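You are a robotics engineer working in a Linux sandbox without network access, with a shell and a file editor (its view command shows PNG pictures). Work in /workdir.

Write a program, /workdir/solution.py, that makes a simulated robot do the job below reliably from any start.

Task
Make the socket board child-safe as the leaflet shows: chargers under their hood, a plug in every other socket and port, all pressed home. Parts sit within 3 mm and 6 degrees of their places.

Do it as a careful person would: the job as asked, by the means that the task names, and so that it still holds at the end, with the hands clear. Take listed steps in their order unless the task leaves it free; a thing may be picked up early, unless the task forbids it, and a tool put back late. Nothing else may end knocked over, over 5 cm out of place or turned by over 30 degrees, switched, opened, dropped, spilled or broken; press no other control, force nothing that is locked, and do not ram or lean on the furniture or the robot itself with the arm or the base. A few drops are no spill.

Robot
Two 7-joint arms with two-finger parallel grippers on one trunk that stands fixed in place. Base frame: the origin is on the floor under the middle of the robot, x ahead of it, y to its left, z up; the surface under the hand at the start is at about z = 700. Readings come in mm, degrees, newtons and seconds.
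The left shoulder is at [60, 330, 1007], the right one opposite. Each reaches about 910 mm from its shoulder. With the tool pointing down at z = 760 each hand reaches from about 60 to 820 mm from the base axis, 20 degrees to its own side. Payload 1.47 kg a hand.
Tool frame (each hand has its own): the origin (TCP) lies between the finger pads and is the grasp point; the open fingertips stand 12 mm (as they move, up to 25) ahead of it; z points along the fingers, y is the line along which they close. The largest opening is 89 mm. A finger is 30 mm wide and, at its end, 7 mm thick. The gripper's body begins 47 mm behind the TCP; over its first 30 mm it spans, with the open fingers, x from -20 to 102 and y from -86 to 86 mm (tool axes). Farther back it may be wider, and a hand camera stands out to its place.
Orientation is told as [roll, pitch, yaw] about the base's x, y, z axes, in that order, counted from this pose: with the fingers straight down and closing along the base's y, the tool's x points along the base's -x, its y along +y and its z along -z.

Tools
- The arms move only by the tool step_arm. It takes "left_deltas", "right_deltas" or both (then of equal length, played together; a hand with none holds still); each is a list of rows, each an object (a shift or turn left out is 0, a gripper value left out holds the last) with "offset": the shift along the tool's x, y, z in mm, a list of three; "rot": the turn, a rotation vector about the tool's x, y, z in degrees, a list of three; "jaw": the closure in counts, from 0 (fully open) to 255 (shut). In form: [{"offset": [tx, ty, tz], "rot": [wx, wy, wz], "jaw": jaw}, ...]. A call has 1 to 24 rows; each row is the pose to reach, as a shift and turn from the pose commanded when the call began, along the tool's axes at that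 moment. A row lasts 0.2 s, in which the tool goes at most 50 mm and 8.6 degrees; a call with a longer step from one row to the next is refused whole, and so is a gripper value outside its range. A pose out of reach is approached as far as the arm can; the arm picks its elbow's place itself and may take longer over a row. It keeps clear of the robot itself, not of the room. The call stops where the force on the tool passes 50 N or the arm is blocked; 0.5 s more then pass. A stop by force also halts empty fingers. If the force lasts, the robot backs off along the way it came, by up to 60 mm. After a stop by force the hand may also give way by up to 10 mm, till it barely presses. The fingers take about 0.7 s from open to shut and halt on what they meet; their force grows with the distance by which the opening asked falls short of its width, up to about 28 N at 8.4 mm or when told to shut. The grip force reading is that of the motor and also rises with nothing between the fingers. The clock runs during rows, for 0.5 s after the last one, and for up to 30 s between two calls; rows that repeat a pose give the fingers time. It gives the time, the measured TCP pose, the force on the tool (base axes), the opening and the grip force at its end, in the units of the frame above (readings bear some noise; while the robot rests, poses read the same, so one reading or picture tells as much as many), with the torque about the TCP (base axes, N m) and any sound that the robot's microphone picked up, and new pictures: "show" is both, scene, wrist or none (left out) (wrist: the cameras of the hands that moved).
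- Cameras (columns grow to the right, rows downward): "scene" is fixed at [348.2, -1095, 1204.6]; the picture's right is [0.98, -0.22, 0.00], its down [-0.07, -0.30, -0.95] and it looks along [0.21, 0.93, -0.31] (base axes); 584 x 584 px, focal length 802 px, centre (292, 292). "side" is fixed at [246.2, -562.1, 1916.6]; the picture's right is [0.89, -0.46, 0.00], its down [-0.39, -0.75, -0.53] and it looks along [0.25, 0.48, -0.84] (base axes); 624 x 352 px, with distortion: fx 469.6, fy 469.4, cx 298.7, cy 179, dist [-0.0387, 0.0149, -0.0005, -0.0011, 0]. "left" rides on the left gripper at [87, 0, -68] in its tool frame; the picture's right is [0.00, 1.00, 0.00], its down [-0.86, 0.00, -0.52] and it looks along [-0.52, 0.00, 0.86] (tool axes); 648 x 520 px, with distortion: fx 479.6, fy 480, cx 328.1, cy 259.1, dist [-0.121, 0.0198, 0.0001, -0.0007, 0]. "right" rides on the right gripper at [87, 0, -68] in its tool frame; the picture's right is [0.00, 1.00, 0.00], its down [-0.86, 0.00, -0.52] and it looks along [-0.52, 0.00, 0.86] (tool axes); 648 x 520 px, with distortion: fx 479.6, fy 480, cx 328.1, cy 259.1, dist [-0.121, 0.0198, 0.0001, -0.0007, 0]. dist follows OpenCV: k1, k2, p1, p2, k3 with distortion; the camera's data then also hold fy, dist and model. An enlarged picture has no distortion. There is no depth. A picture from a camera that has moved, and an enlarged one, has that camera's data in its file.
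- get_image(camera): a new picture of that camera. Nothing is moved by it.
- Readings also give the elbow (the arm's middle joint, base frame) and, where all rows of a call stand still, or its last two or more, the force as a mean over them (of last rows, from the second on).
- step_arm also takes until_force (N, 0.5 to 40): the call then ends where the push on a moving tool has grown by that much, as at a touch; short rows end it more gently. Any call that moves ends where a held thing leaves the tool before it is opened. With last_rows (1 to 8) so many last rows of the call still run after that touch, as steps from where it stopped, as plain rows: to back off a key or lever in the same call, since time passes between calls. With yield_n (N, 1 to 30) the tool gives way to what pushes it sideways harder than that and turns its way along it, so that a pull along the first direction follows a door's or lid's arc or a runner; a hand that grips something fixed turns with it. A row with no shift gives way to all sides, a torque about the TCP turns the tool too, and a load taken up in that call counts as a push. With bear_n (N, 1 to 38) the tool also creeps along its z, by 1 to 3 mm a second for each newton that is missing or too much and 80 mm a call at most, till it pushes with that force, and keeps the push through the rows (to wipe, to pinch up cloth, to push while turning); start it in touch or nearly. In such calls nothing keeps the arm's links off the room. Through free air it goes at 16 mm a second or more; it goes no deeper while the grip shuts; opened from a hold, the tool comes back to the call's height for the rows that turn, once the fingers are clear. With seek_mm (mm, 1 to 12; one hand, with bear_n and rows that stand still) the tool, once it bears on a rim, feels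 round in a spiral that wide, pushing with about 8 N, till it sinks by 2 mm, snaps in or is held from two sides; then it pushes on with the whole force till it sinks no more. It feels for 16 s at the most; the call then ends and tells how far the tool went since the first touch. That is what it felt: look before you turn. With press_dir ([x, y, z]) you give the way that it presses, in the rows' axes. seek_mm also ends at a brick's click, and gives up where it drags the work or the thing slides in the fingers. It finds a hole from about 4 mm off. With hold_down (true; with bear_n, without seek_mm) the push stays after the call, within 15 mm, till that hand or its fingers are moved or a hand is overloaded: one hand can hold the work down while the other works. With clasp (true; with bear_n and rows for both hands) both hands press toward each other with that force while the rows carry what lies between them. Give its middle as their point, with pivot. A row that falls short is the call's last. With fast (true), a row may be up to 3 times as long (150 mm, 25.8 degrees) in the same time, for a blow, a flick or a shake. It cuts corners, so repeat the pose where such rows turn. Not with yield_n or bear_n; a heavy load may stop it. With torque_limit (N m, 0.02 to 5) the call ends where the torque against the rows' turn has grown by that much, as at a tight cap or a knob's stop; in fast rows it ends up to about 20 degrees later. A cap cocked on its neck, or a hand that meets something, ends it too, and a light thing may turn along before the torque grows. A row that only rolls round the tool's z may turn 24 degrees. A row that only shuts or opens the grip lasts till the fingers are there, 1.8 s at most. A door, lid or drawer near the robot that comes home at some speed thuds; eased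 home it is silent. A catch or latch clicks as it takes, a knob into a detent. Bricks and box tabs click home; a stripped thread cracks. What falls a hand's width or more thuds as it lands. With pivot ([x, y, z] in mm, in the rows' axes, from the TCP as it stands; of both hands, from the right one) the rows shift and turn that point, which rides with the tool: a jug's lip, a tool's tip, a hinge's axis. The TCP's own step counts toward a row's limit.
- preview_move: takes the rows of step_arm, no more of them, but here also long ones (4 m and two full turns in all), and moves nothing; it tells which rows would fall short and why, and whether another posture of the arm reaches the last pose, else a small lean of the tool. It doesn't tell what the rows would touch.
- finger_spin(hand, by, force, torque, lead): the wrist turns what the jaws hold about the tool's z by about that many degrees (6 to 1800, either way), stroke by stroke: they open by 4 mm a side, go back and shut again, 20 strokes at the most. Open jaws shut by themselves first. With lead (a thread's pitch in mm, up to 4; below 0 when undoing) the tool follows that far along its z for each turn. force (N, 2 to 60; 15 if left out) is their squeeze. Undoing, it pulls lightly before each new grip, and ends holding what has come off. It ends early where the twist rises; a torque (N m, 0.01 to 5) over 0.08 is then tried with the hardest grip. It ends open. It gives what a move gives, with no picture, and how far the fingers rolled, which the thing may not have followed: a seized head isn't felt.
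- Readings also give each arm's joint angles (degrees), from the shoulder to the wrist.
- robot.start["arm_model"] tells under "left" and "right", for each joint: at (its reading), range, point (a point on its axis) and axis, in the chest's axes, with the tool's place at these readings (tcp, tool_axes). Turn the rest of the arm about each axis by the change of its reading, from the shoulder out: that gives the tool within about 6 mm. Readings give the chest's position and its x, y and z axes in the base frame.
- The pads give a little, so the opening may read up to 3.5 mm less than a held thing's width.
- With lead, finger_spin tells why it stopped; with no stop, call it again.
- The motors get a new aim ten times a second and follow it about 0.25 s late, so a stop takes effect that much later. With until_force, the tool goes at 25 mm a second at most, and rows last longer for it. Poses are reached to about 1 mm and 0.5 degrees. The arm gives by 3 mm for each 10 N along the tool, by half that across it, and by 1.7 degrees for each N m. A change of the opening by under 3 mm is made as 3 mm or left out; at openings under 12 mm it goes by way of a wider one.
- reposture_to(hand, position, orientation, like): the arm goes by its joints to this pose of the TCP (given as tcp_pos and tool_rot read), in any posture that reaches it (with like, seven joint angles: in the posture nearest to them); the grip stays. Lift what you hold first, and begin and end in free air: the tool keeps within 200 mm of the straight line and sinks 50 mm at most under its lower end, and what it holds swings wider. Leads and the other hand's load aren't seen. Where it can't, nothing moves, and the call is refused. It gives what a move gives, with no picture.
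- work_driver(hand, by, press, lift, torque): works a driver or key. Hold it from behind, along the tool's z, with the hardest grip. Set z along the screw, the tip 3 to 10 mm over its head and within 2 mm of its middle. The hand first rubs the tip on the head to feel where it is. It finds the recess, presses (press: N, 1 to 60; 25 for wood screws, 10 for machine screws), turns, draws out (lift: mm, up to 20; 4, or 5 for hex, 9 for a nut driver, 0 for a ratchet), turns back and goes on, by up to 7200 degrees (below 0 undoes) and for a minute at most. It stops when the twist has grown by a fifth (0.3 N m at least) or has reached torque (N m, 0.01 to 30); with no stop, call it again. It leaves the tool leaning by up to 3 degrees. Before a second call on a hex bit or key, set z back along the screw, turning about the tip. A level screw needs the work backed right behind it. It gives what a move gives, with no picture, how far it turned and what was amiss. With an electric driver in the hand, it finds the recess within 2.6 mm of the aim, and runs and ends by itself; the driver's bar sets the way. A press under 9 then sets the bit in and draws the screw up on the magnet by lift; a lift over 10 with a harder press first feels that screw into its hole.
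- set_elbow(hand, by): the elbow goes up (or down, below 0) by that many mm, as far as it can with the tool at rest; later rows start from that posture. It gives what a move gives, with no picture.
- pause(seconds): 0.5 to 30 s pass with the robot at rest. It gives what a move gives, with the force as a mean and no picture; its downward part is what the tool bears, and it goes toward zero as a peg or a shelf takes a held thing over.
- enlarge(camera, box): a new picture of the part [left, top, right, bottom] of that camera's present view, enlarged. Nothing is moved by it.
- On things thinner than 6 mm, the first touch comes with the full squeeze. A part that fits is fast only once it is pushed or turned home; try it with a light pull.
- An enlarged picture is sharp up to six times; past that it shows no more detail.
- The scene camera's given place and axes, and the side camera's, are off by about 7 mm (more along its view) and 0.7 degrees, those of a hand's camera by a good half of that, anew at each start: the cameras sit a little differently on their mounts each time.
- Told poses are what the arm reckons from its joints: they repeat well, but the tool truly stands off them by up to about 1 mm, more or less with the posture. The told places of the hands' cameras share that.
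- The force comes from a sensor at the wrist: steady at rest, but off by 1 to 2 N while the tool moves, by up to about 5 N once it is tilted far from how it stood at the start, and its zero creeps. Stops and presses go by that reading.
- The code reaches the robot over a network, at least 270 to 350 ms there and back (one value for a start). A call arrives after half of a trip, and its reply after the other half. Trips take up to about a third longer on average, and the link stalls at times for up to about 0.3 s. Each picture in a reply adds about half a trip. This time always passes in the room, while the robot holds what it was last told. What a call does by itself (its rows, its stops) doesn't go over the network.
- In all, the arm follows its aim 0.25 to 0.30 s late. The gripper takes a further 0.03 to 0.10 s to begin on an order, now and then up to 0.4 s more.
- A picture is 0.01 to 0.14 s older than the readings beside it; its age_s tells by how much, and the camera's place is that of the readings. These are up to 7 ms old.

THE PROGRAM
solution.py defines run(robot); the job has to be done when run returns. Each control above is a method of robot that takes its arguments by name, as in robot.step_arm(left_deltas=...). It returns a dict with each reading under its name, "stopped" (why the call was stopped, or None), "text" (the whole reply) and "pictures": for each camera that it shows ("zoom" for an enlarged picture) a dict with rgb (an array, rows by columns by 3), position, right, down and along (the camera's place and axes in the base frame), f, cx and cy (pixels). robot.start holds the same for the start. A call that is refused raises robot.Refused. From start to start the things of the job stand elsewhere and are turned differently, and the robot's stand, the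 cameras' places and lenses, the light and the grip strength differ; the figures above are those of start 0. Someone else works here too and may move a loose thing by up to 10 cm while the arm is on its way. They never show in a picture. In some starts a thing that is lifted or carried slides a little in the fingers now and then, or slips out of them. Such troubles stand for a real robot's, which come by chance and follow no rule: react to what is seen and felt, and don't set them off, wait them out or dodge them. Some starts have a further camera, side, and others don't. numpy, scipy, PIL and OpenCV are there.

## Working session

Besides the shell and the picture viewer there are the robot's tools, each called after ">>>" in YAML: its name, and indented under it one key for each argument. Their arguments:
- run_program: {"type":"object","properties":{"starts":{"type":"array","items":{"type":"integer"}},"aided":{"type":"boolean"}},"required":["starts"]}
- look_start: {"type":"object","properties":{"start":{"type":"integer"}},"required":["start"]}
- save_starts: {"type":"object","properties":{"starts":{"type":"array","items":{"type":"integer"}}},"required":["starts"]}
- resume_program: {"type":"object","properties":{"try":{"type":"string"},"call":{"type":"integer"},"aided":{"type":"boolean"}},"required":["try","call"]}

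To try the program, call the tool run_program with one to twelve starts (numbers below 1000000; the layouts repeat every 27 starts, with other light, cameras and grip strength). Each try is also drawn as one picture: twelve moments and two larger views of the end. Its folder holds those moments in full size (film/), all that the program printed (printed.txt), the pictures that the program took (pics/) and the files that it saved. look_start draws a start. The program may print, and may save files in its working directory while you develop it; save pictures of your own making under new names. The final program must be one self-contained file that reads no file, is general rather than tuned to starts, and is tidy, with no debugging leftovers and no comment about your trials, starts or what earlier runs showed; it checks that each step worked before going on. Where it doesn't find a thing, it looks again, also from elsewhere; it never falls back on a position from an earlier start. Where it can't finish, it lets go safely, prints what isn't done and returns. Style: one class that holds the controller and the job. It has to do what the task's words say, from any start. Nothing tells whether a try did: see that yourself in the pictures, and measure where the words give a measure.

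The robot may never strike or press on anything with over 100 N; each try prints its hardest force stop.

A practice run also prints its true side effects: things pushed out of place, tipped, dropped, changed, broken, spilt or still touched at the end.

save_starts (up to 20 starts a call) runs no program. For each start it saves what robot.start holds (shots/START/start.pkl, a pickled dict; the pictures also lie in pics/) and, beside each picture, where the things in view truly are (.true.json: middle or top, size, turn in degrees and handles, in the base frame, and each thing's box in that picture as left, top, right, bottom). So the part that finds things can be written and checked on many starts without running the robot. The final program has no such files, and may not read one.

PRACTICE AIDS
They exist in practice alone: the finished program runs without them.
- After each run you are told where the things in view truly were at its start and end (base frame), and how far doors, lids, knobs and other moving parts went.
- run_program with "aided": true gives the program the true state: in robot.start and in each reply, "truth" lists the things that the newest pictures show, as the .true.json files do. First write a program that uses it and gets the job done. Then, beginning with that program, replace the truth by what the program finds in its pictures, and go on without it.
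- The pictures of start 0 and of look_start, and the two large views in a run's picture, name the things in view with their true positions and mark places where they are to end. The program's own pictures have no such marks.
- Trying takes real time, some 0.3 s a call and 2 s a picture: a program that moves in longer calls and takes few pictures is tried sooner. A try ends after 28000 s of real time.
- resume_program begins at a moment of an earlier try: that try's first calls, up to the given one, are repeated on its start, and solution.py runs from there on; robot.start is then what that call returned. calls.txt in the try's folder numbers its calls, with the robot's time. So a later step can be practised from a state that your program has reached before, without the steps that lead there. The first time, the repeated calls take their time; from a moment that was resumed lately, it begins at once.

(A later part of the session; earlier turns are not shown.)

```bash
cd /workdir && cat src/d_map.py src/e_plan.py
```

```text
# ---------------------------------------------------------------- the map of heights

def cells_of(points):
    return (points[..., :2] - MAP_CORNER) / CELL


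def disc(radius):
    size = 2 * int(round(radius / CELL)) + 1
    return cv2.getStructuringElement(cv2.MORPH_ELLIPSE, (size, size))


def heights_at(heights, points):
    cells = np.clip(cells_of(points) + 0.5, 0, np.array(heights.shape[::-1]) - 1).astype(np.intp)
    return heights[cells[..., 1], cells[..., 0]]


def stamp(heights, points, normal=UP):
    """Raises the map to the top of a convex thing, taken as a plane with this normal."""
    cells = cells_of(points)
    low, high = np.maximum(cells.min(0).astype(int) - 1, 0), np.maximum(cells.max(0).astype(int) + 3, 0)
    window = heights[low[1]:high[1], low[0]:high[0]]
    if window.size:
        inside = np.zeros(window.shape, np.uint8)
        fill_hull(inside, cells - low, 1)
        y, x = (np.indices(window.shape) + low[::-1, None, None]) * CELL + MAP_CORNER[::-1, None, None]
        np.maximum(window, inside * ((points @ normal).max() - normal[0] * x - normal[1] * y) / normal[2], out=window)


def find_leaflet(views, level):
    """The pose of the leaflet's foot line: pale paper beyond it, wood before and beside it."""
    half = LEAFLET_WIDTH / 2
    pattern = [(box_corners([-14, -half - 24, 0], [20, half + 24, 0]), -1.0),
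               (box_corners([0, -half, 0], [20, half, 0]), 1.0)]
    found = []
    for view in views:
        paper = np.clip(np.minimum((view.blue - view.red + 0.25) / 0.15, (view.light + 0.5) / 0.2), -1, 1)
        beyond = on_level(view, np.dstack(np.meshgrid(*map(np.arange, paper.shape[::-1]))), level)[..., 0] > 750
        found.append(best_match(view, level, [paper * beyond], [pattern], range(-15, 16)))
    return max(found, key=lambda match: match[1])[0]


def leaflet_points(leaflet, start=0.0, end=1.0):
    """Corners of the wedge under a part of the leaflet's slope, with what stands behind it."""
    half, (run, _, rise) = LEAFLET_WIDTH / 2 + 4, LEAFLET_SLOPE
    profile = np.array([[start * run - 4, 0, start * rise], [end * run - 4, 0, end * rise], [run + 40, 0, 0]])
    return apply(leaflet, np.vstack([profile + [0, side, 0] for side in (-half, half)]))


def map_ground(views, clears, level, leaflet):
    """Heights of what stays put: the table, the mat at this level, the racks and the leaflet."""
    wood = groove = False
    for view, clear in zip(views, clears):
        brown = np.uint8((view.blue - view.red < -0.33) & (view.blue < -0.2) & (view.blue > -0.75)) & clear
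        size = int(32 / grain(view, on_level(view, view.centre, level))) | 1
        flanks = np.where(cv2.erode(brown, np.ones((3, 3))), view.light, np.float32(-3))
        sunk = cv2.morphologyEx(flanks, cv2.MORPH_CLOSE, np.ones((size, size))) - view.light
        wood |= from_above(view, brown, level) > 0
        groove |= from_above(view, np.uint8((sunk > 0.5) & (view.light < -0.8)) & brown, level + RACK_HEIGHT) > 0
    wood = cv2.morphologyEx(np.uint8(wood), cv2.MORPH_OPEN, disc(12))
    count, labels, stats, _ = cv2.connectedComponentsWithStats(wood)
    large = 1 + np.flatnonzero(stats[1:, cv2.CC_STAT_AREA] > (150 / CELL) ** 2)
    mat = np.zeros_like(wood)
    fill_hull(mat, cv2.boxPoints(cv2.minAreaRect(np.argwhere(np.isin(labels, large))[:, ::-1])), 1)
    heights = np.float32(level - MAT_HEIGHT * (1 - mat))
    groove = cv2.morphologyEx(np.uint8(groove) & cv2.erode(mat, disc(10)), cv2.MORPH_OPEN, np.ones((2, 5)))
    groove = cv2.morphologyEx(groove, cv2.MORPH_CLOSE, np.ones((1, int(50 / CELL))))
    groove = cv2.morphologyEx(groove, cv2.MORPH_OPEN, np.ones((1, int(70 / CELL))))
    heights[cv2.dilate(groove, np.ones((int(2 * RAIL_WIDTH / CELL) + 1, 5))) > 0] = level + RACK_HEIGHT
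    for start in np.arange(0, 1, 0.04):
        stamp(heights, leaflet_points(leaflet, start, start + 0.04))
    rows = np.flatnonzero(mat.any(1))
    beside = np.maximum(rows[0] - np.arange(len(mat)), np.arange(len(mat)) - rows[-1])[:, None] * CELL
    return np.maximum(heights, np.float32(np.select([beside > 240, beside > 160], [level + 280, level + 40]))), mat


def margins_of(heights):
    """The map widened a little for the fingers and more for the rest of the hand."""
    return SimpleNamespace(bare=heights, near=cv2.dilate(heights, disc(2)), far=cv2.dilate(heights, disc(9)))


def headroom(heights, frames, points):
    """The least height of these points over the map, at each pose."""
    placed = apply(frames, points)
    return (placed[..., 2] - heights_at(heights, placed)).min(-1)


def prop_up(heights, kind, frame):
    """Raises the map round a part that stands clear of it: something unseen bears that part."""
    points = apply(frame, kind.points)
    if (points[:, 2] - heights_at(heights, points)).min() > 2.5:
        base = min(apply(frame, piece.points)[:, 2].min() for piece in kind.pieces if not piece.pin)
        reach = kind.radius + 10
        stamp(heights, lattice([-reach, reach], [-reach, reach], [base]) + middle_of(kind, frame) * [1, 1, 0])
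    return heights


def near_mat(mat, place):
    """Whether a place is on the mat, just beside it or on the table before it."""
    left, top, width, height = cv2.boundingRect(mat)
    x, y = cells_of(place)
    return left - 280 / CELL < x < left + width and top - 170 / CELL < y < top + height + 170 / CELL


def rough_pose(kind, views, clears, place):
    """A first pose of a part seen from high above, and how well its colour fills that outline and stops there."""
    reach = place + lattice([-12, 12], [-12, 12], [0])
    seeing = [(view, clear) for view, clear in zip(views, clears) if sample(clear, project(view, reach)).all()]
    seeing = sorted(seeing, key=lambda pair: np.linalg.norm(pair[0].camera[:3, 3] - place))[:3]
    if not seeing:
        return placed(kind, np.eye(3), place), 0.0
    patches = [patch_of(view, kind, clear, place, kind.radius / 20) for view, clear in seeing]
    frame = candidates(kind, patches, place)[0]
    frame, _ = fit_part(kind, frame, patches, [8, 8, 5, 2, 2, 15], reaches=(4, 2))
    return frame, contrast_of(kind, frame, patches)
# ---------------------------------------------------------------- grasps and plans

SPARE_GAP, APPROACH, LIFT, HOVER, DROP = 9.0, 36.0, 40.0, 5.0, 6.0
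REGRASP_COST, MOST_PITCH, STROKE = 4.0, 46.0, 120.0


def grasps_on(kind, index, axis, firm):
    """Tool poses in the part's frame that pinch one piece, with their widths and costs."""
    piece = kind.pieces[index]
    centre, width = piece.frame[:3, 3], 2 * piece.half[axis]
    outlines = [apply(other.frame, box_edges(-other.half, other.half, 2.0)) - centre for other in kind.pieces]
    wider = [points for points in outlines if abs(points[:, axis]).max() > width / 2 + 0.3]
    flat = np.maximum(piece.half - [piece.round, piece.round, piece.edge], 0.5) * (np.arange(3) != axis)
    face = lattice(*(np.linspace(-half, half, 13 if half else 1) for half in flat))
    tip = tip_reach(width)
    for sign, angle in itertools.product((1, -1), np.arange(0, 360, 7.5)):
        closing = sign * np.eye(3)[axis]
        ahead = about(axis, angle) @ np.eye(3)[(axis + 1) % 3]
        rotation = np.column_stack([np.cross(closing, ahead), closing, ahead])
        on_face, blocking = face @ rotation, np.vstack(wider + [np.zeros((0, 3))]) @ rotation
        nearest = (np.vstack(outlines) @ ahead).min()
        for aside in (0, -6, 6, -12, 12) + (-24, 24) * bool(flat.max() > 40):
            in_way = blocking[abs(blocking[:, 0] - aside) < FINGER_HALF + 1.5, 2]
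            deepest = min(in_way.min(initial=np.inf) - 1.6, on_face[:, 2].max() + 2, nearest + 32)
            for lead in deepest - np.array([0, 3, 7, 12]):
                touched = (abs(on_face[:, 0] - aside) < FINGER_HALF - 1) & (on_face[:, 2] < lead - 1)
                if touched.sum() < 8:
                    continue
                contact, bite = face[touched].mean(0) + centre, lead - on_face[touched, 2].min()
                span = np.sqrt(face[touched].var(0).sum())
                if span < 2.2 or bite < 4:
                    continue
                cost = (3.2 / span) ** 2 + (4 / bite) ** 2 + abs(aside) / 15 + (0.0 if firm else 0.7)
                cost += (np.linalg.norm(contact - kind.middle) / 14 / span) ** 2
                pitch = angle_between(ahead, -UP)
                press = (pitch / 24) ** 2 + (np.linalg.norm(contact[:2]) / 5) ** 2
                yield (pose(centre + rotation @ [aside, 0, lead - tip], rotation), contact, width, cost,
                       press if firm and pitch < MOST_PITCH else np.inf)


@lru_cache(maxsize=None)
def grasps_of(name):
    kind = next(kind for kind in LEAFLET_ORDER if kind.name == name)
    columns = zip(*(grasp for grip in kind.grips for grasp in grasps_on(kind, *grip)))
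    return SimpleNamespace(**dict(zip(("tool", "contact", "width", "cost", "press"), map(np.array, columns))))


def backed(tools, distance):
    return tools @ pose([0, 0, -distance])


def room_cost(margins, tools, widths, skew=0.0):
    """How tight it is for the hand to come to these poses and to shut or open there; infinite if it can't."""
    cost = np.full(len(tools), np.inf)
    for width in np.unique(widths):
        gap = opening_for(width, skew)
        tips = np.vstack([finger_points(width), finger_points(gap)])
        chosen = np.flatnonzero((widths == width) & (tools[:, 2, 2] < -0.3))
        chosen = chosen[headroom(margins.near, tools[chosen], tips) > 0.6]
        body = np.minimum(headroom(margins.far, tools[chosen], body_points(gap)),
                          headroom(margins.far, backed(tools[chosen], APPROACH), body_points(gap)))
        way_in = np.min([headroom(margins.near, backed(tools[chosen], share * APPROACH), tips)
                         for share in (0.0, 0.5, 1.0)], axis=0)
        cost[chosen] = np.where((body > 5) & (way_in > 0.6), 5 / np.maximum(body, 5) + 1 / np.maximum(way_in, 1), np.inf)
    return cost


def reach_cost(arm, tools):
    """A quick measure of how hard these tool poses are for an arm; infinite if they are out of reach."""
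    span = stretch(arm, tools)
    homeward = (arm.shoulder - tools[..., :3, 3]) * [1, 1, 0]
    from_limit = angle_between(tools[..., :3, 0] * [1, 1, 0], homeward)
    tilt = angle_between(tools[..., :3, 2], -UP)
    across = np.maximum(-np.sign(arm.shoulder[1]) * tools[..., 1, 3], 0)
    cost = (np.maximum(span - EASY_STRETCH, 0) / 12 + (tilt / 55) ** 2 + (across / 180) ** 2
            + (np.maximum(45 - from_limit, 0) / 15) ** 2)
    return np.where((span < FULL_STRETCH - 1) & (span > 230) & (from_limit > 18) & (across < 270), cost, np.inf)


def within_reach(arm, tool, limit=AWKWARD):
    """Whether the arm has a good posture at this pose and on the way to it and from it."""
    postures = (posture(arm, way) for way in (tool, backed(tool, APPROACH), shifted(tool, UP * LIFT)))
    return all(found is not None and found.cost < limit for found in postures)


def skewed(kind, frame, skew):
    """A part's pose, turned about the vertical through its middle."""
    return placed(kind, about(2, skew) @ frame[:3, :3], middle_of(kind, frame))


def opening_for(width, skew=0.0):
    return min(width + SPARE_GAP + 0.5 * abs(skew), FULL_GAP)


def outline_of(kind, step):
    return np.vstack([apply(piece.frame, box_edges(-piece.half, piece.half, step)) for piece in kind.pieces])


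def free_spots(kind, frame, margins, mat, level):
    """Roomy places on the mat for a part, far apart, and the mask of where it may lie."""
    free = np.uint8(mat & (margins.bare < level + 1))
    room = cv2.distanceTransform(free, cv2.DIST_L2, 3) * CELL
    grid = lattice(np.arange(450, 830, 20), np.arange(-560, 561, 20), [level])
    home = middle_of(kind, frame) * [1, 1, 0] + UP * level
    worth = (np.minimum(heights_at(room, grid), kind.radius + 60) - 0.1 * abs(grid[:, 0] - 620)
             - 0.05 * np.linalg.norm(grid - home, axis=1))
    spots = [home] if heights_at(room, home) > 0.6 * kind.radius + 14 else []
    for spot in grid[np.argsort(-worth)]:
        if len(spots) < 6 and heights_at(room, spot) > 0.6 * kind.radius + 14 and all(
                np.linalg.norm(spot - other) > 100 for other in spots):
            spots.append(spot)
    return spots, cv2.erode(free, disc(10))


def stations(kind, spots, safe):
    """For each way of resting, the poses in which a part could be set down on these spots."""
    for way in kind.ways:
        frames = np.array([placed(kind, about(2, yaw) @ way.rotation, spot + UP * (way.depth + 0.5))
                           for spot in spots for yaw in range(0, 360, 30)]).reshape(-1, 4, 4)
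        frames = frames[heights_at(safe, apply(frames, outline_of(kind, 10.0))).all(-1)]
        if len(frames):
            yield way, frames


def tried_before(tools, tried):
    """A surcharge on the tool poses that are like those that have led to a setback."""
    return sum(6.0 * ((angle_between(tools[:, :3, 2], other[:3, 2]) < 10)
                      & (angle_between(tools[:, :3, 1], other[:3, 1]) < 10)) for other in tried)


def plan(arms, kind, frame, seats, pressing, margins, mat, level, tried):
    """The next carry that brings a part into a seat, or to a rest from which a new grasp leads on; or None.

    seats maps their numbers to their poses; the far ones go first. With pressing, the last grasp has to be one that
    can press the part home. A skewed grasp turns a small plug about the vertical as the fingers shut.
    """
    grasps = grasps_of(kind.name)

    def hold_costs(frames, room):
        cost = np.full((len(frames), len(arms), len(room)), np.inf, np.float32)
        chosen = np.flatnonzero(np.isfinite(room))
        for i, arm in enumerate(arms.values()):
            cost[:, i, chosen] = reach_cost(arm, frames[:, None] @ grasps.tool[chosen]) + room[chosen]
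        return cost

    def pick_costs(skew):
        start = skewed(kind, frame, skew)
        room = room_cost(margins, start @ grasps.tool, grasps.width, skew) + tried_before(start @ grasps.tool, tried)
        return hold_costs(start[None], room + grasps.cost + (2 + abs(skew) / 10 if skew else 0))[0]

    def station_costs(frames, rock, around):
        """The costs of leaving the part there, if need be from a little higher, and of taking it again."""
        room = room_cost(around, frames[0] @ grasps.tool, grasps.width)
        raised = room_cost(around, shifted(frames[0], UP * DROP) @ grasps.tool, grasps.width) if rock > 15 else np.inf
        return hold_costs(frames, np.minimum(room, raised + 2) + 12 / rock), hold_costs(frames, room)

    def choose(skews):
        picks, unchecked = np.array([pick_costs(skew) for skew in skews]), set(range(len(numbers), len(ends)))
        for _ in range(120):
            values = np.where(np.arange(len(ends)) < len(numbers), 0, np.inf).astype(np.float32)
            for _ in range(4 * len(takes[:1])):
                onward = (puts + values[:, None, None]).min(0) + np.float32(grasps.cost + REGRASP_COST)
                values[len(numbers):] = (takes + onward).min((1, 2))
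            total = puts + values[:, None, None] + picks.min(0)
            end, side, grasp = np.unravel_index(np.argmin(total), total.shape)
            if not np.isfinite(total[end, side, grasp]):
                return None
            hand, skew, tool = list(arms)[side], np.argmin(picks[:, side, grasp]), grasps.tool[grasp]
            alike = angle_between(np.swapaxes(grasps.tool[:, :3, :3], 1, 2), tool[:3, :3].T).max(1) < 1
            if end in unchecked:
                unchecked.remove(end)
                rest = end - len(numbers)
                puts[end:end + 1], takes[rest:rest + 1] = station_costs(ends[end:end + 1], rocks[rest], margins)
            elif not within_reach(arms[hand], skewed(kind, frame, skews[skew]) @ tool):
                picks[skew, side, alike] = np.inf
            elif not within_reach(arms[hand], ends[end] @ tool):
                puts[end, side, alike] = np.inf
            else:
                seated = end < len(numbers)
                drop = 0 if seated or np.isfinite(takes[end - len(numbers), side, grasp]) else DROP
                return SimpleNamespace(hand=hand, grasp=tool, contact=grasps.contact[grasp], width=grasps.width[grasp],
                                       skew=skews[skew], end=shifted(ends[end], UP * drop), rough=False,
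                                       seat=numbers[end] if seated else None, cost=total[end, side, grasp])
        return None

    numbers = [number for number in seats for _ in kind.twins]
    ends = np.array([seat @ twin for seat in seats.values() for twin in kind.twins])
    nearness = 0.015 * (ends[:, 0, 3].max() - ends[:, 0, 3])
    effort = grasps.press if pressing else 0.0
    puts = np.concatenate([hold_costs(end[None], room_cost(margins, end @ grasps.tool, grasps.width) + effort + near)
                           for end, near in zip(ends, nearness)])
    takes, rocks = puts[:0], []
    direct = choose([0])
    if direct is not None and direct.cost < 9:
        return direct
    flat = margins_of(np.full((8, 8), level, np.float32))
    for way, frames in stations(kind, *free_spots(kind, frame, margins, mat, level)):
        ends, puts, takes = map(np.concatenate, zip((ends, puts, takes), (frames, *station_costs(frames, way.rock, flat))))
        rocks += [way.rock] * len(frames)
    return choose([0] if kind in (CHARGER, HOOD) else [0, -10, 10, -20, 20]) or direct


def rough_pinches(kind, frame, margins, tried):
    """Costs, tool poses and widths of pinches that fit round a part in a tight or far spot, however it lies."""
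    points, middle = apply(frame, outline_of(kind, 2.0)), middle_of(kind, frame)
    lean, aside = lattice([0, -15, 15, -30, 30, -45, 45, -55, 55], np.linspace(-1, 1, 13) * max(0.8 * kind.radius, 15)).T
    for heading in range(0, 360, 5):
        level = pose(middle, about(2, heading) @ FINGERS_DOWN)
        across = apply(inverse(level), points)[:, 1]
        width = float(np.ceil(np.ptp(across)))
        if width > FULL_GAP - SPARE_GAP:
            continue
        tools = level @ pose(np.column_stack([aside, np.full(len(aside), (across.max() + across.min()) / 2), 0 * aside]),
                             about(1, lean)) @ pose([0, 0, -tip_reach(width)])
        tips = np.vstack([finger_points(gap) for gap in (width, opening_for(width))])
        sink = np.minimum(headroom(margins.near, tools, tips) - 1, middle[2] - points[:, 2].min())
        tools = shifted(tools, -np.outer(sink, UP))
        held = apply(inverse(tools), points)
        too_deep = np.maximum(-20 - np.where(abs(held[..., 0]) < 30, held[..., 2], 0).min(1), 0)
        tools = tools @ pose(np.outer(-too_deep, UP))
        covered = (abs(held[..., 0]) < FINGER_HALF - 1) & (held[..., 2] + too_deep[:, None] < tip_reach(width) - 1)
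        squareness = abs(level[:3, 1] @ frame[:3, :3]).max()
        cost = (room_cost(margins, tools, np.full(len(tools), width)) + 0.5 / (covered.mean(1) + 1e-3)
                + 8 * (1 - squareness) + tried_before(tools, tried))
        yield from ((cost[i], tools[i], width) for i in np.flatnonzero(cost < 30))


def wall_pinches(kind, frame, margins, tried):
    """The like for the hood, by an end wall, with one finger reaching in past a side wall."""
    if kind is HOOD:
        length, breadth, _ = HOOD.pieces[1].half - HOOD_WALL / 2
        end, side, pitch, yaw = lattice([-1, 1], [-1, 1], range(0, 60, 5), [90, 270]).T
        rim = pose(np.column_stack([end * length, side * (breadth - 4), 0 * end]), about(0, side * pitch))
        tips = rim @ pose(np.column_stack([0 * end, -side * FINGER_HALF, 0 * end + 22]), about(2, yaw))
        tools = backed(frame @ tips, tip_reach(HOOD_WALL))
        cost = 3 + room_cost(margins, tools, np.full(len(tools), HOOD_WALL)) + tried_before(tools, tried)
        yield from zip(cost, tools, itertools.repeat(HOOD_WALL))


def channel_pinches(kind, frame, board, tried):
    """The like for a part that lies in the channel between the strips, into which the fingers just fit."""
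    points = apply(inverse(board) @ frame, kind.points)
    (x, y, _), width = (points.min(0) + points.max(0)) / 2, float(np.ceil(np.ptp(points[:, 0])))
    if abs(x) < 180 and abs(y) < 12 and points[:, 2].min() < -15 and width < FULL_GAP - SPARE_GAP:
        for lean, yaw in lattice([0, -8, 8, -16, 16], [90, 270]):
            rise = 1.5 + (opening_for(width) / 2 + FINGER_THICK) * abs(np.sin(np.radians(lean)))
            tips = board @ pose([x, 0, rise - CHANNEL_DEPTH], about(1, lean) @ about(2, yaw) @ FINGERS_DOWN)
            tool = backed(tips, tip_reach(width))
            yield 5 + abs(lean) / 4 + float(np.sum(tried_before(tool[None], tried))), tool, width


def plan_clearing(arms, kind, frame, board, margins, mat, level, tried):
    """A rough carry that takes a part out of a tight or far spot and leaves it in the open; or None."""
    pinches = [*rough_pinches(kind, frame, margins, tried), *wall_pinches(kind, frame, margins, tried),
               *channel_pinches(kind, frame, board, tried)]
    pinches = [(cost + reach_cost(arm, tool), hand, tool, width) for cost, tool, width in pinches
               for hand, arm in arms.items()]
    pinches = sorted((pinch for pinch in pinches if pinch[0] < 30), key=lambda pinch: pinch[0])[:200]
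    middle, (spots, safe) = middle_of(kind, frame), free_spots(kind, frame, margins, mat, level)
    ends = [placed(kind, about(2, yaw) @ frame[:3, :3], spot + UP * (middle[2] + 1))
            for spot in spots if np.linalg.norm((spot - middle)[:2]) > 30 for yaw in (0, 45, -45, 90, -90)]
    ends = [end for end in ends if heights_at(safe, apply(end, outline_of(kind, 10.0))).all()]
    for limit, (cost, hand, tool, width) in itertools.product((AWKWARD, 2 * AWKWARD), pinches):
        arm, grasp = arms[hand], inverse(frame) @ tool
        lowest = min(apply(frame, kind.points)[:, 2].min(), apply(tool, finger_points(width))[:, 2].min())
        for end in shifted(np.array(ends), -UP * lowest) if ends and within_reach(arm, tool, limit) else ():
            there = (end @ grasp)[None]
            if np.isfinite(reach_cost(arm, there) + room_cost(margins, there, np.array([width]))) and within_reach(
                    arm, there[0]):
                return SimpleNamespace(hand=hand, grasp=grasp, contact=kind.middle, width=width, skew=0, end=end,
                                       rough=True, seat=None, cost=cost)
    return None


def raking_poses(arm, kind, frame, margins):
    """The steepest poses of the hood, open side down, from which its far wall can draw a part toward the arm."""
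    points, middle = apply(frame, kind.points), middle_of(kind, frame)
    (x, y, _), grasps, found = middle - arm.shoulder, grasps_of(HOOD.name), []
    for pitch, yaw in lattice([35, 28, 22, 16, 10], np.degrees(np.arctan2(y, x)) + np.array([0, -12, 12, -24, 24])):
        level = pose([*middle[:2], points[:, 2].min()], about(2, yaw))
        local = apply(inverse(level), points)
        rim = [local[:, 0].max() + 5, (local[:, 1].max() + local[:, 1].min()) / 2, 0.25 * local[:, 2].max()]
        hood = level @ pose(rim, about(1, pitch)) @ pose([HOOD_WALL - HOOD.pieces[1].half[0], 0, 0])
        stroke = shifted(hood[None].repeat(8, 0), np.outer(np.linspace(0, -STROKE, 8), level[:3, 0]))
        tools = hood @ grasps.tool
        tools = tools[np.isfinite(reach_cost(arm, tools) + room_cost(margins, tools, grasps.width))]
        if len(found) < 4 and headroom(margins.near, stroke, outline_of(HOOD, 8.0)).min() > 1 and any(
                within_reach(arm, tool) for tool in tools[np.argsort(stretch(arm, tools))[:60:3]]):
            found.append(hood)
    return found


# ---------------------------------------------------------------- viewpoints and paths

def camera_poses(mount, target, distance, slants):
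    """Tool poses from which the camera has the target a little above its middle, from all round."""
    slant, bearing, roll = lattice(slants, range(0, 360, 30), range(0, 360, 30)).T
    sight = about(2, bearing) @ about(1, 180 - slant)
    cameras = pose(target - distance * sight[:, :, 2], sight @ about(2, roll) @ about(0, -7))
    return cameras @ inverse(mount)


def viewpoint(arm, tool, mount, target, distance, radius, margins, seen_from):
    """The handiest pose for a slanting look at a target from a new side, or None."""
    tools = camera_poses(mount, target, distance, (14, 26, 36, 46))
    sights = unit((tools @ mount)[:, :3, 3] - target)
    cost = reach_cost(arm, tools) + (np.maximum(34 - angle_between(sights, UP), 0) / 12) ** 2
    cost += np.linalg.norm(tools[:, :3, 3] - tool[:3, 3], axis=1) / 400 + angle_between(tools[:, :3, 0], tool[:3, 0]) / 150
    for sight in seen_from:
        cost += (np.maximum(50 - angle_between(sights, sight), 0) / 9) ** 2
    line = target + sights[:, None] * np.linspace(radius, distance, 30)[:, None]
    cost += 3 * (line[..., 2] - 0.6 * radius < heights_at(margins.far, line)).any(1)
    outline = np.vstack([finger_points(FULL_GAP), body_points(FULL_GAP)])
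    cost[headroom(margins.far, tools, outline) < 25] = np.inf
    for i in np.argsort(cost)[:40]:
        found = posture(arm, tools[i]) if np.isfinite(cost[i]) else None
        if found is not None and found.cost < 4 and found.joints[1] > 5:
            return tools[i]
    return None


def spin_of(arm, tool, joints):
    """A tool's lean and spin, the spin counted in the turn of the wrist that these joint angles have."""
    lean, spin = lean_and_spin(tool[:3, :3])
    reach = tool[:3, 3] - arm.shoulder
    rough = np.degrees(np.arctan2(reach[1], reach[0])) + 180 - joints[6] * arm.signs[6]
    return lean, rough + wrap(spin - rough)


def sweep(arm, start, start_joints, end, end_joints):
    """Poses from one tool pose to another, in an arc round the shoulder and not across the wrist's limit."""
    ends = []
    for tool, joints in ((start, start_joints), (end, end_joints)):
        x, y, z = backed(tool, WRIST_TO_TCP[2])[:3, 3] - arm.shoulder
        lean, spin = spin_of(arm, tool, joints)
        ends.append([np.hypot(x, y), np.arctan2(y, x), z, spin, *lean])
    steps = np.linspace(*ends, 61)
    radius, heading, z, spin = steps.T[:4]
    flange = arm.shoulder + np.column_stack([radius * np.cos(heading), radius * np.sin(heading), z])
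    return backed(pose(flange, tool_rotation(steps[:, 4:], spin)), -WRIST_TO_TCP[2])


def over_obstacles(path, outline, heights):
    """A path raised, and if need be bent toward the robot, so that the outline stays over the map."""
    options = []
    for pull in (0, 70, 140, 220):
        bent = shifted(path, np.outer(np.sin(np.linspace(0, np.pi, len(path))), [-pull, 0, 0]))
        need = maximum_filter1d(np.maximum(-headroom(heights, bent, outline), 0), 5)
        lift = np.minimum(np.maximum.accumulate(need), np.maximum.accumulate(need[::-1])[::-1])
        options.append((lift.max() + 0.3 * pull, shifted(bent, np.outer(lift, UP))))
    return min(options, key=lambda option: option[0])[1]


def in_rows(path, step=44.0):
    """Evenly spaced poses along a path, after its first, no farther apart than a row may go."""
    rotations = Rotation.from_matrix(path[:, :3, :3])
    turns = np.degrees((rotations[:-1].inv() * rotations[1:]).magnitude())
    effort = np.maximum(np.linalg.norm(np.diff(path[:, :3, 3], axis=0), axis=1) / step, turns / 7.8) + 1e-6
    effort = np.append(0, np.cumsum(effort))
    stops = np.linspace(0, effort[-1], int(effort[-1]) + 2)[1:]
    return pose(np.column_stack([np.interp(stops, effort, values) for values in path[:, :3, 3].T]),
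                Slerp(effort, rotations)(stops).as_matrix())


def rows_of(origin, poses):
    return [{"offset": step[:3, 3].tolist(), "rot": rotvec_of(step[:3, :3]).tolist()} for step in inverse(origin) @ poses]
```

```bash
cd /workdir && cat src/f_job.py
```

```text
# ---------------------------------------------------------------- the job

HANDS = ("left", "right")
SIDE = {"left": 1.0, "right": -1.0}
SURVEYS = [[(690, 480), (690, 260), (690, 50)], [(560, 420), (760, 380), (740, 120), (500, 100)]]
REST = np.array([505.0, 585.0, TABLE_LEVEL + 400])
ANYWHERE, NEARBY, IN_PLACE = (20, 20, 5, 1, 1, 5), (5, 5, 1.5, 0.3, 0.3, 1.5), (0.4, 0.4, 0.2, 0.05, 0.05, 0.1)
TIPPING = (2, 2, 4, 1.5, 1.5, 1)
FAR_OFF = 890.0
ARM_GIVE, SIDE_GIVE, OUTWARD_GIVE = 0.7, 0.35, 0.3


class SocketBoardJob:
    """Drives both arms and does the job. A step that did not work raises RuntimeError and is tried anew."""

    def __init__(self, robot):
        self.robot = robot
        self.troubles = (RuntimeError, ValueError, cv2.error, robot.Refused)
        self.reading = robot.start
        self.lens = {hand: robot.start["pictures"][hand] for hand in HANDS}
        self.arms = {hand: arm_of(robot.start, hand) for hand in HANDS}
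        self.bias = {hand: np.zeros(3) for hand in HANDS}
        self.told_mount = {hand: inverse(self.tool(hand)) @ told_frame(self.lens[hand]) for hand in HANDS}
        self.mount = dict(self.told_mount)
        self.white = {hand: np.ones(3) for hand in HANDS}
        self.active = None
        self.level = TABLE_LEVEL + MAT_HEIGHT
        self.ground = np.full((MAP_SIZE[::-1] / CELL).astype(int), self.level + 60, np.float32)
        self.ground[:, int((840 - MAP_CORNER[0]) / CELL):] = self.level + LEAFLET_SLOPE[2]
        self.board = self.leaflet = self.mat = self.held = self.attempt = None
        self.loose, self.setbacks = [], []
        self.astray = False
        self.seated = {kind.name: {} for kind in LEAFLET_ORDER}

    # ------------------------------------------------------------ readings and moves

    def tool(self, hand):
        rotation = Rotation.from_euler("xyz", self.reading[f"{hand}_tool_rot"], degrees=True).as_matrix()
        return pose(self.reading[f"{hand}_tcp_pos"] + self.bias[hand], rotation @ FINGERS_DOWN)

    def joints(self, hand):
        return np.array(self.reading[f"{hand}_joint angles"])

    def gap(self, hand):
        return self.reading[f"{hand}_finger_gap"]

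    def force(self, hand):
        return np.array(self.reading[f"{hand}_wrist_force"])

    def holds(self, hand):
        return self.held is not None and self.held.hand == hand

    def play(self, hand, poses, gap=None, **options):
        """Takes the tool through poses that lie at most one row apart; false if it was stopped."""
        origin = self.tool(hand)
        for first in range(0, len(poses), 24):
            chunk = poses[first:first + 24]
            rows = rows_of(origin, chunk)
            if gap is not None:
                rows[min(2, len(rows) - 1)]["jaw"] = int(round(255 * (1 - min(gap / FULL_GAP, 1))))
            self.reading = self.robot.step_arm(**{f"{hand}_deltas": rows}, **options)
            origin = chunk[-1]
            if self.reading["stopped"]:
                return False
        return True

    def glide(self, hand, target, step=44.0, **options):
        """Goes straight to a pose nearby."""
        return self.play(hand, in_rows(np.array([self.tool(hand), target]), step), **options)

    def set_gap(self, hand, gap):
        self.play(hand, self.tool(hand)[None], gap)

    def route(self, hand, target, goal, gap=None):
        """Poses, a row apart, that lead to a target over whatever stands in the way, and no higher."""
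        widest = float(np.ceil(max(self.gap(hand), gap or 0)))
        outline = [finger_points(widest), body_points(widest)]
        if self.holds(hand):
            outline.append(apply(self.held.frame, self.held.kind.points[::4]))
        heights = cv2.dilate(np.maximum(self.heights(), self.level + BOARD_HEIGHT + 8), disc(22)) + 16
        start = self.tool(hand)
        path = over_obstacles(sweep(self.arms[hand], start, self.joints(hand), target, goal.joints),
                              np.vstack(outline), heights)
        legs = [np.array([start, path[0]]), path, np.array([path[-1], target])]
        return np.concatenate([in_rows(leg) for leg in legs if len(leg) > 2 or apart(*leg)[0] > 1])

    def follow_route(self, hand, poses, gap):
        """Plays a route, each stretch after a preview; false if the arm could not follow it."""
        for stage in np.array_split(poses, len(poses) // 22 + 1):
            preview = self.robot.preview_move(**{f"{hand}_deltas": rows_of(self.tool(hand), stage)})
            if "every row is in reach" not in preview["text"]:
                return False
            if not self.play(hand, stage, gap):
                raise RuntimeError(f"the move was stopped: {self.reading['stopped']}")
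        distance, angle = apart(self.tool(hand), poses[-1])
        return distance < 5 and angle < 2.5

    def straighten(self, hand):
        """Brings an arm to rest at its side, where it is easily put into a plain posture."""
        rest = pose(REST * [1, SIDE[hand], 1], tool_rotation(np.zeros(3), 180))
        plain = posture(self.arms[hand], rest)
        for _ in range(3):
            self.play(hand, self.route(hand, rest, plain))
            if abs(self.joints(hand) - plain.joints).max() > 60:
                self.reading = self.robot.set_elbow(hand=hand, by=300)
            if abs(self.joints(hand) - plain.joints).max() < 25:
                return
            try:
                self.reading = self.robot.reposture_to(hand=hand, position=rest[:3, 3].tolist(), orientation=[0, 0, 180],
                                                       like=plain.joints.tolist())
                return
            except self.robot.Refused:
                self.glide(hand, shifted(self.tool(hand), -UP * 40))
        raise RuntimeError("the arm finds no way to its rest")

    def travel(self, hand, target, gap=None):
        """Goes to a pose anywhere over the table, by way of the rest if the arm is or would get twisted."""
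        self.activate(hand)
        arm = self.arms[hand]
        goal = posture(arm, target)
        if goal is None:
            raise RuntimeError("the pose is out of reach")
        twisted = abs(self.joints(hand)[1]) > 25 and abs(self.joints(hand)[2]) > 95
        if twisted or not self.follow_route(hand, self.route(hand, target, goal, gap), gap):
            self.straighten(hand)
            if not self.follow_route(hand, self.route(hand, target, goal, gap), gap):
                raise RuntimeError("the arm does not get to the pose")
        if elbow_lean(arm, self.joints(hand)) > goal.lean + 22:
            self.reading = self.robot.set_elbow(hand=hand, by=150)

    def activate(self, hand):
        """Lets one arm work at a time: the other goes to rest at its side."""
        if self.active not in (None, hand):
            self.straighten(self.active)
        self.active = hand

    # ------------------------------------------------------------ looking

    def look(self, hand, points=None):
        """A view from a hand's camera: whole, or enlarged round these points."""
        lens, mount = self.lens[hand], self.mount[hand]
        if points is None:
            picture = self.robot.get_image(camera=hand)["pictures"][hand]
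        else:
            size = np.array(lens["rgb"].shape[1::-1])
            pixels = project(SimpleNamespace(camera=self.tool(hand) @ mount, f=lens["f"],
                                             centre=np.array([lens["cx"], lens["cy"]])), points)
            low, high = np.clip(pixels.min(0), 0, size), np.clip(pixels.max(0), 0, size)
            half = size / 2 * np.clip(((high - low) / size).max(), 1 / 6, 0.99)
            centre = np.clip((low + high) / 2, half, size - half)
            box = np.concatenate([centre - half, centre + half]).astype(int).tolist()
            picture = self.robot.enlarge(camera=hand, box=box)["pictures"]["zoom"]
        view = view_of(picture, hand, self.told_mount[hand], self.gap(hand))
        return develop(view, mount, self.bias[hand], self.white[hand])

    def look_at(self, hand, kind, frame, margin):
        grown = kind.points[::3] + margin * unit(kind.points[::3] - kind.middle)
        return self.look(hand, apply(frame, grown))

    def look_from_above(self, hand, x, y):
        camera = pose([x - 15, y, self.level + 555], about(2, -90) @ about(0, 182))
        self.travel(hand, camera @ inverse(self.mount[hand]), FULL_GAP)
        return self.look(hand)

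    def go_to_see(self, hands, target, distance, radius, seen_from, but=None):
        """Brings a camera to look at a target from a side that is not among those given, and adds that side."""
        margins = margins_of(self.heights(but))
        for hand, scale in itertools.product(hands, (1.0, 1.35)):
            tool = viewpoint(self.arms[hand], self.tool(hand), self.mount[hand], target, scale * distance, radius,
                             margins, seen_from)
            if tool is not None:
                self.travel(hand, tool, FULL_GAP)
                seen_from.append(unit((tool @ self.mount[hand])[:3, 3] - target))
                return hand
        raise RuntimeError("there is no place to look from")

    def hands_for(self, place):
        """Both hands, the handier one for this place first."""
        return sorted(HANDS, key=lambda hand: -SIDE[hand] * place[1] - 80 * (hand == self.active))

    def things(self, but=None):
        """The kind and the pose of each part that is on the board or lies about."""
        on_board = [(kind, self.board @ frame) for kind in LEAFLET_ORDER for frame in self.seated[kind.name].values()]
        return on_board + [(item.kind, item.frame) for item in self.loose if item is not but]

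    def heights(self, but=None):
        heights = self.ground.copy()
        for piece in BOARD_PIECES if self.board is not None else ():
            stamp(heights, apply(self.board, piece.points), self.board[:3, 2])
        for kind, frame in self.things(but):
            for piece in kind.pieces:
                stamp(heights, apply(frame, piece.points))
        return heights

    def clear_for(self, view, kind, but=None, pad_too=False):
        """The part of a view in which only the part that is sought can have its colour."""
        clear = view.clear.copy()
        paint(clear, view, leaflet_points(self.leaflet), 0)
        if kind is THREE_PIN or kind is HOOD and not pad_too:
            piece = BOARD_PIECES[3 if kind is THREE_PIN else 2]
            paint(clear, view, apply(self.board, piece.points + np.sign(piece.points - piece.frame[:3, 3])), 0)
        for other, frame in self.things(but):
            if other is kind:
                paint_pieces(clear, view, kind.pieces, frame, 0)
        return clear

    # ------------------------------------------------------------ finding the board and the parts

    def mat_edge(self):
        return np.array([MAP_CORNER[0] + CELL * cv2.boundingRect(self.mat)[0], 0.0, self.level])

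    def tipped_boards(self):
        """The poses that the board takes as it tips over the mat's front edge."""
        if self.mat is None:
            return []
        edge, now = self.mat_edge(), np.degrees(np.arcsin(self.board[0, 2]))
        return pose(edge, about(1, -now - np.arange(0.4, 7, 1.3))) @ pose(-edge) @ self.board

    def track_board(self, view, spread=NEARBY, in_front=()):
        """Updates the board's pose from a view and gives the fit; None if the board isn't seen where it was."""
        unhidden = view.clear.copy()
        held = [(self.held.kind, view.tool @ self.held.frame)] if self.holds(view.hand) else []
        tall = [(kind, frame) for kind, frame in self.things() if kind in (CHARGER, HOOD)]
        for kind, frame in [*held, *in_front, *tall]:
            paint_pieces(unhidden, view, kind.pieces, frame, 0)
        unhidden = cv2.erode(unhidden, np.ones((5, 5)))
        clear, plugs = np.ones_like(unhidden), []
        for kind, frame in self.things():
            paint_pieces(clear, view, kind.pieces, frame, 0)
        clear = cv2.erode(clear, np.ones((5, 5))) & unhidden
        for kind in (THREE_PIN, TWO_PIN, PORT_PLUG):
            seats = [seat for seat in self.seated[kind.name].values()
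                     if sample(view.inside, project(view, apply(self.board @ seat, kind.points[::9]))).any()]
            plugs += itertools.product([kind], seats, [tinted(view, kind, unhidden)] if seats else [])
        best = fit_board(view, self.board, spread, clear, plugs, (2.5, 1.2, 0.6))
        offsets = lattice([0, -14, 14], [0, -14, 14], [0])[:9 if spread is ANYWHERE else 1]
        for starts, reaches in ((self.tipped_boards(), (4, 2.5, 1.2, 0.6)), (self.board @ pose(offsets), (12, 8, 4, 2, 1, 0.6))):
            for start in starts if best.share < 0.8 and spread is not IN_PLACE else ():
                other = fit_board(view, start, spread, clear, plugs, reaches)
                best = other if other.share > best.share + 0.1 and other.count > 40 else best
        if best.share < 0.6 or best.count < (120 if spread is ANYWHERE else 12):
            return best if best.tried < 25 and spread is not ANYWHERE else None
        self.board = best.frame
        return best

    def spot_board(self, view):
        """Looks for the board anywhere in a view from above."""
        before, guess = self.board, guess_board(view, self.level + BOARD_HEIGHT)
        for self.board in (guess, guess @ pose(rotation=about(2, 180))):
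            fit = self.track_board(view, ANYWHERE)
            if fit is not None:
                return fit
        self.board = before
        return None

    def find_board(self, hands):
        for hand, (x, y) in itertools.product(hands, ((620, 40), (520, 120), (700, 180), (560, -120))):
            fit = self.spot_board(self.look_from_above(hand, x, y * SIDE[hand]))
            if fit is not None:
                return fit
        raise RuntimeError("the board is not to be seen")

    def calibrate_camera(self, hand, overview):
        """Finds how this hand's camera truly sits, from views of the board."""
        matches, seen_from = [(self.spot_board(overview) or self.find_board([hand])).lines], []
        self.white[hand] = white_of(matches[0].view, self.board)
        for _ in range(14):
            self.go_to_see([hand], self.board[:3, 3], 310, 30, seen_from)
            del seen_from[:-5]
            before = self.board
            fit = self.track_board(self.look(hand), ANYWHERE) or self.find_board([hand])
            matches = matches + [fit.lines] if apart(before, self.board)[0] < 30 else [fit.lines]
            if len(matches) >= 5:
                mount, board, share = calibrate(matches[-5:], self.board, self.told_mount[hand])
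                self.note("calibrated", share * 100)
                if share > 0.85:
                    self.mount[hand], self.board = mount, board
                    return
        raise RuntimeError("the camera could not be calibrated")

    def first_survey(self):
        """Calibrates both cameras, maps what stays put and lists the parts."""
        views = []
        for hand in HANDS:
            own = [self.look_from_above(hand, x, y * SIDE[hand]) for x, y in SURVEYS[0]]
            before = self.board
            self.calibrate_camera(hand, own[-1])
            if before is not None and apart(before, self.board)[0] < 6:
                self.bias[hand] = before[:3, 3] - self.board[:3, 3]
                self.board = shifted(self.board, self.bias[hand])
            views += [develop(view, self.mount[hand], self.bias[hand], self.white[hand]) for view in own]
        self.level = self.board[2, 3] - BOARD_HEIGHT
        self.leaflet = find_leaflet([views[2], views[5]], self.level)
        clears = [view.clear.copy() for view in views]
        for view, clear in zip(views, clears):
            paint_pieces(clear, view, BOARD_PIECES, self.board, 0)
            paint(clear, view, leaflet_points(self.leaflet), 0)
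        self.ground, self.mat = map_ground(views, clears, self.level, self.leaflet)
        self.list_parts(views)

    def survey(self, places):
        """Looks over the whole top anew."""
        views = []
        for hand in self.hands_for(np.zeros(3)):
            views += [self.look_from_above(hand, x, y * SIDE[hand]) for x, y in places]
            self.track_board(views[-1], ANYWHERE) or self.find_board([hand])
        self.list_parts(views)

    def list_parts(self, views):
        """Replaces the list of loose parts by those that the views show, as many as seats are free."""
        self.loose, self.astray = [], False
        for kind in (THREE_PIN, TWO_PIN, PORT_PLUG, HOOD, CHARGER):
            clears = [self.clear_for(view, kind, pad_too=not self.free_seats(CHARGER)) for view in views]
            taken = [(middle_of(other, frame), other.radius) for other, frame in self.things() if kind is CHARGER]
            found = []
            for _, place in sorted((blob for view, clear in zip(views, clears)
                                    for blob in blobs(view, kind, clear, self.level + 25)), key=lambda blob: -blob[0]):
                if near_mat(self.mat, place) and all(np.linalg.norm((place - other)[:2]) > 0.9 * radius
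                                                     for other, radius in taken):
                    taken.append((place, kind.radius))
                    found.append(rough_pose(kind, views, clears, place))
            found = [(SimpleNamespace(kind=kind, frame=frame), contrast) for frame, contrast in found if contrast > 0.45]
            found.sort(key=lambda entry: 0.15 * len(self.setbacks_of(entry[0])) - entry[1])
            self.loose += [item for item, _ in found[:len(self.free_seats(kind))]]

    def setbacks_of(self, item):
        """The attempts that failed on a part where it lies now."""
        return [attempt for attempt in self.setbacks if attempt.kind is item.kind
                and np.linalg.norm(attempt.place - middle_of(item.kind, item.frame)) < item.kind.radius]

    def free_seats(self, kind):
        return {number: self.board @ seat for number, seat in enumerate(kind.seats)
                if number not in self.seated[kind.name]}
```

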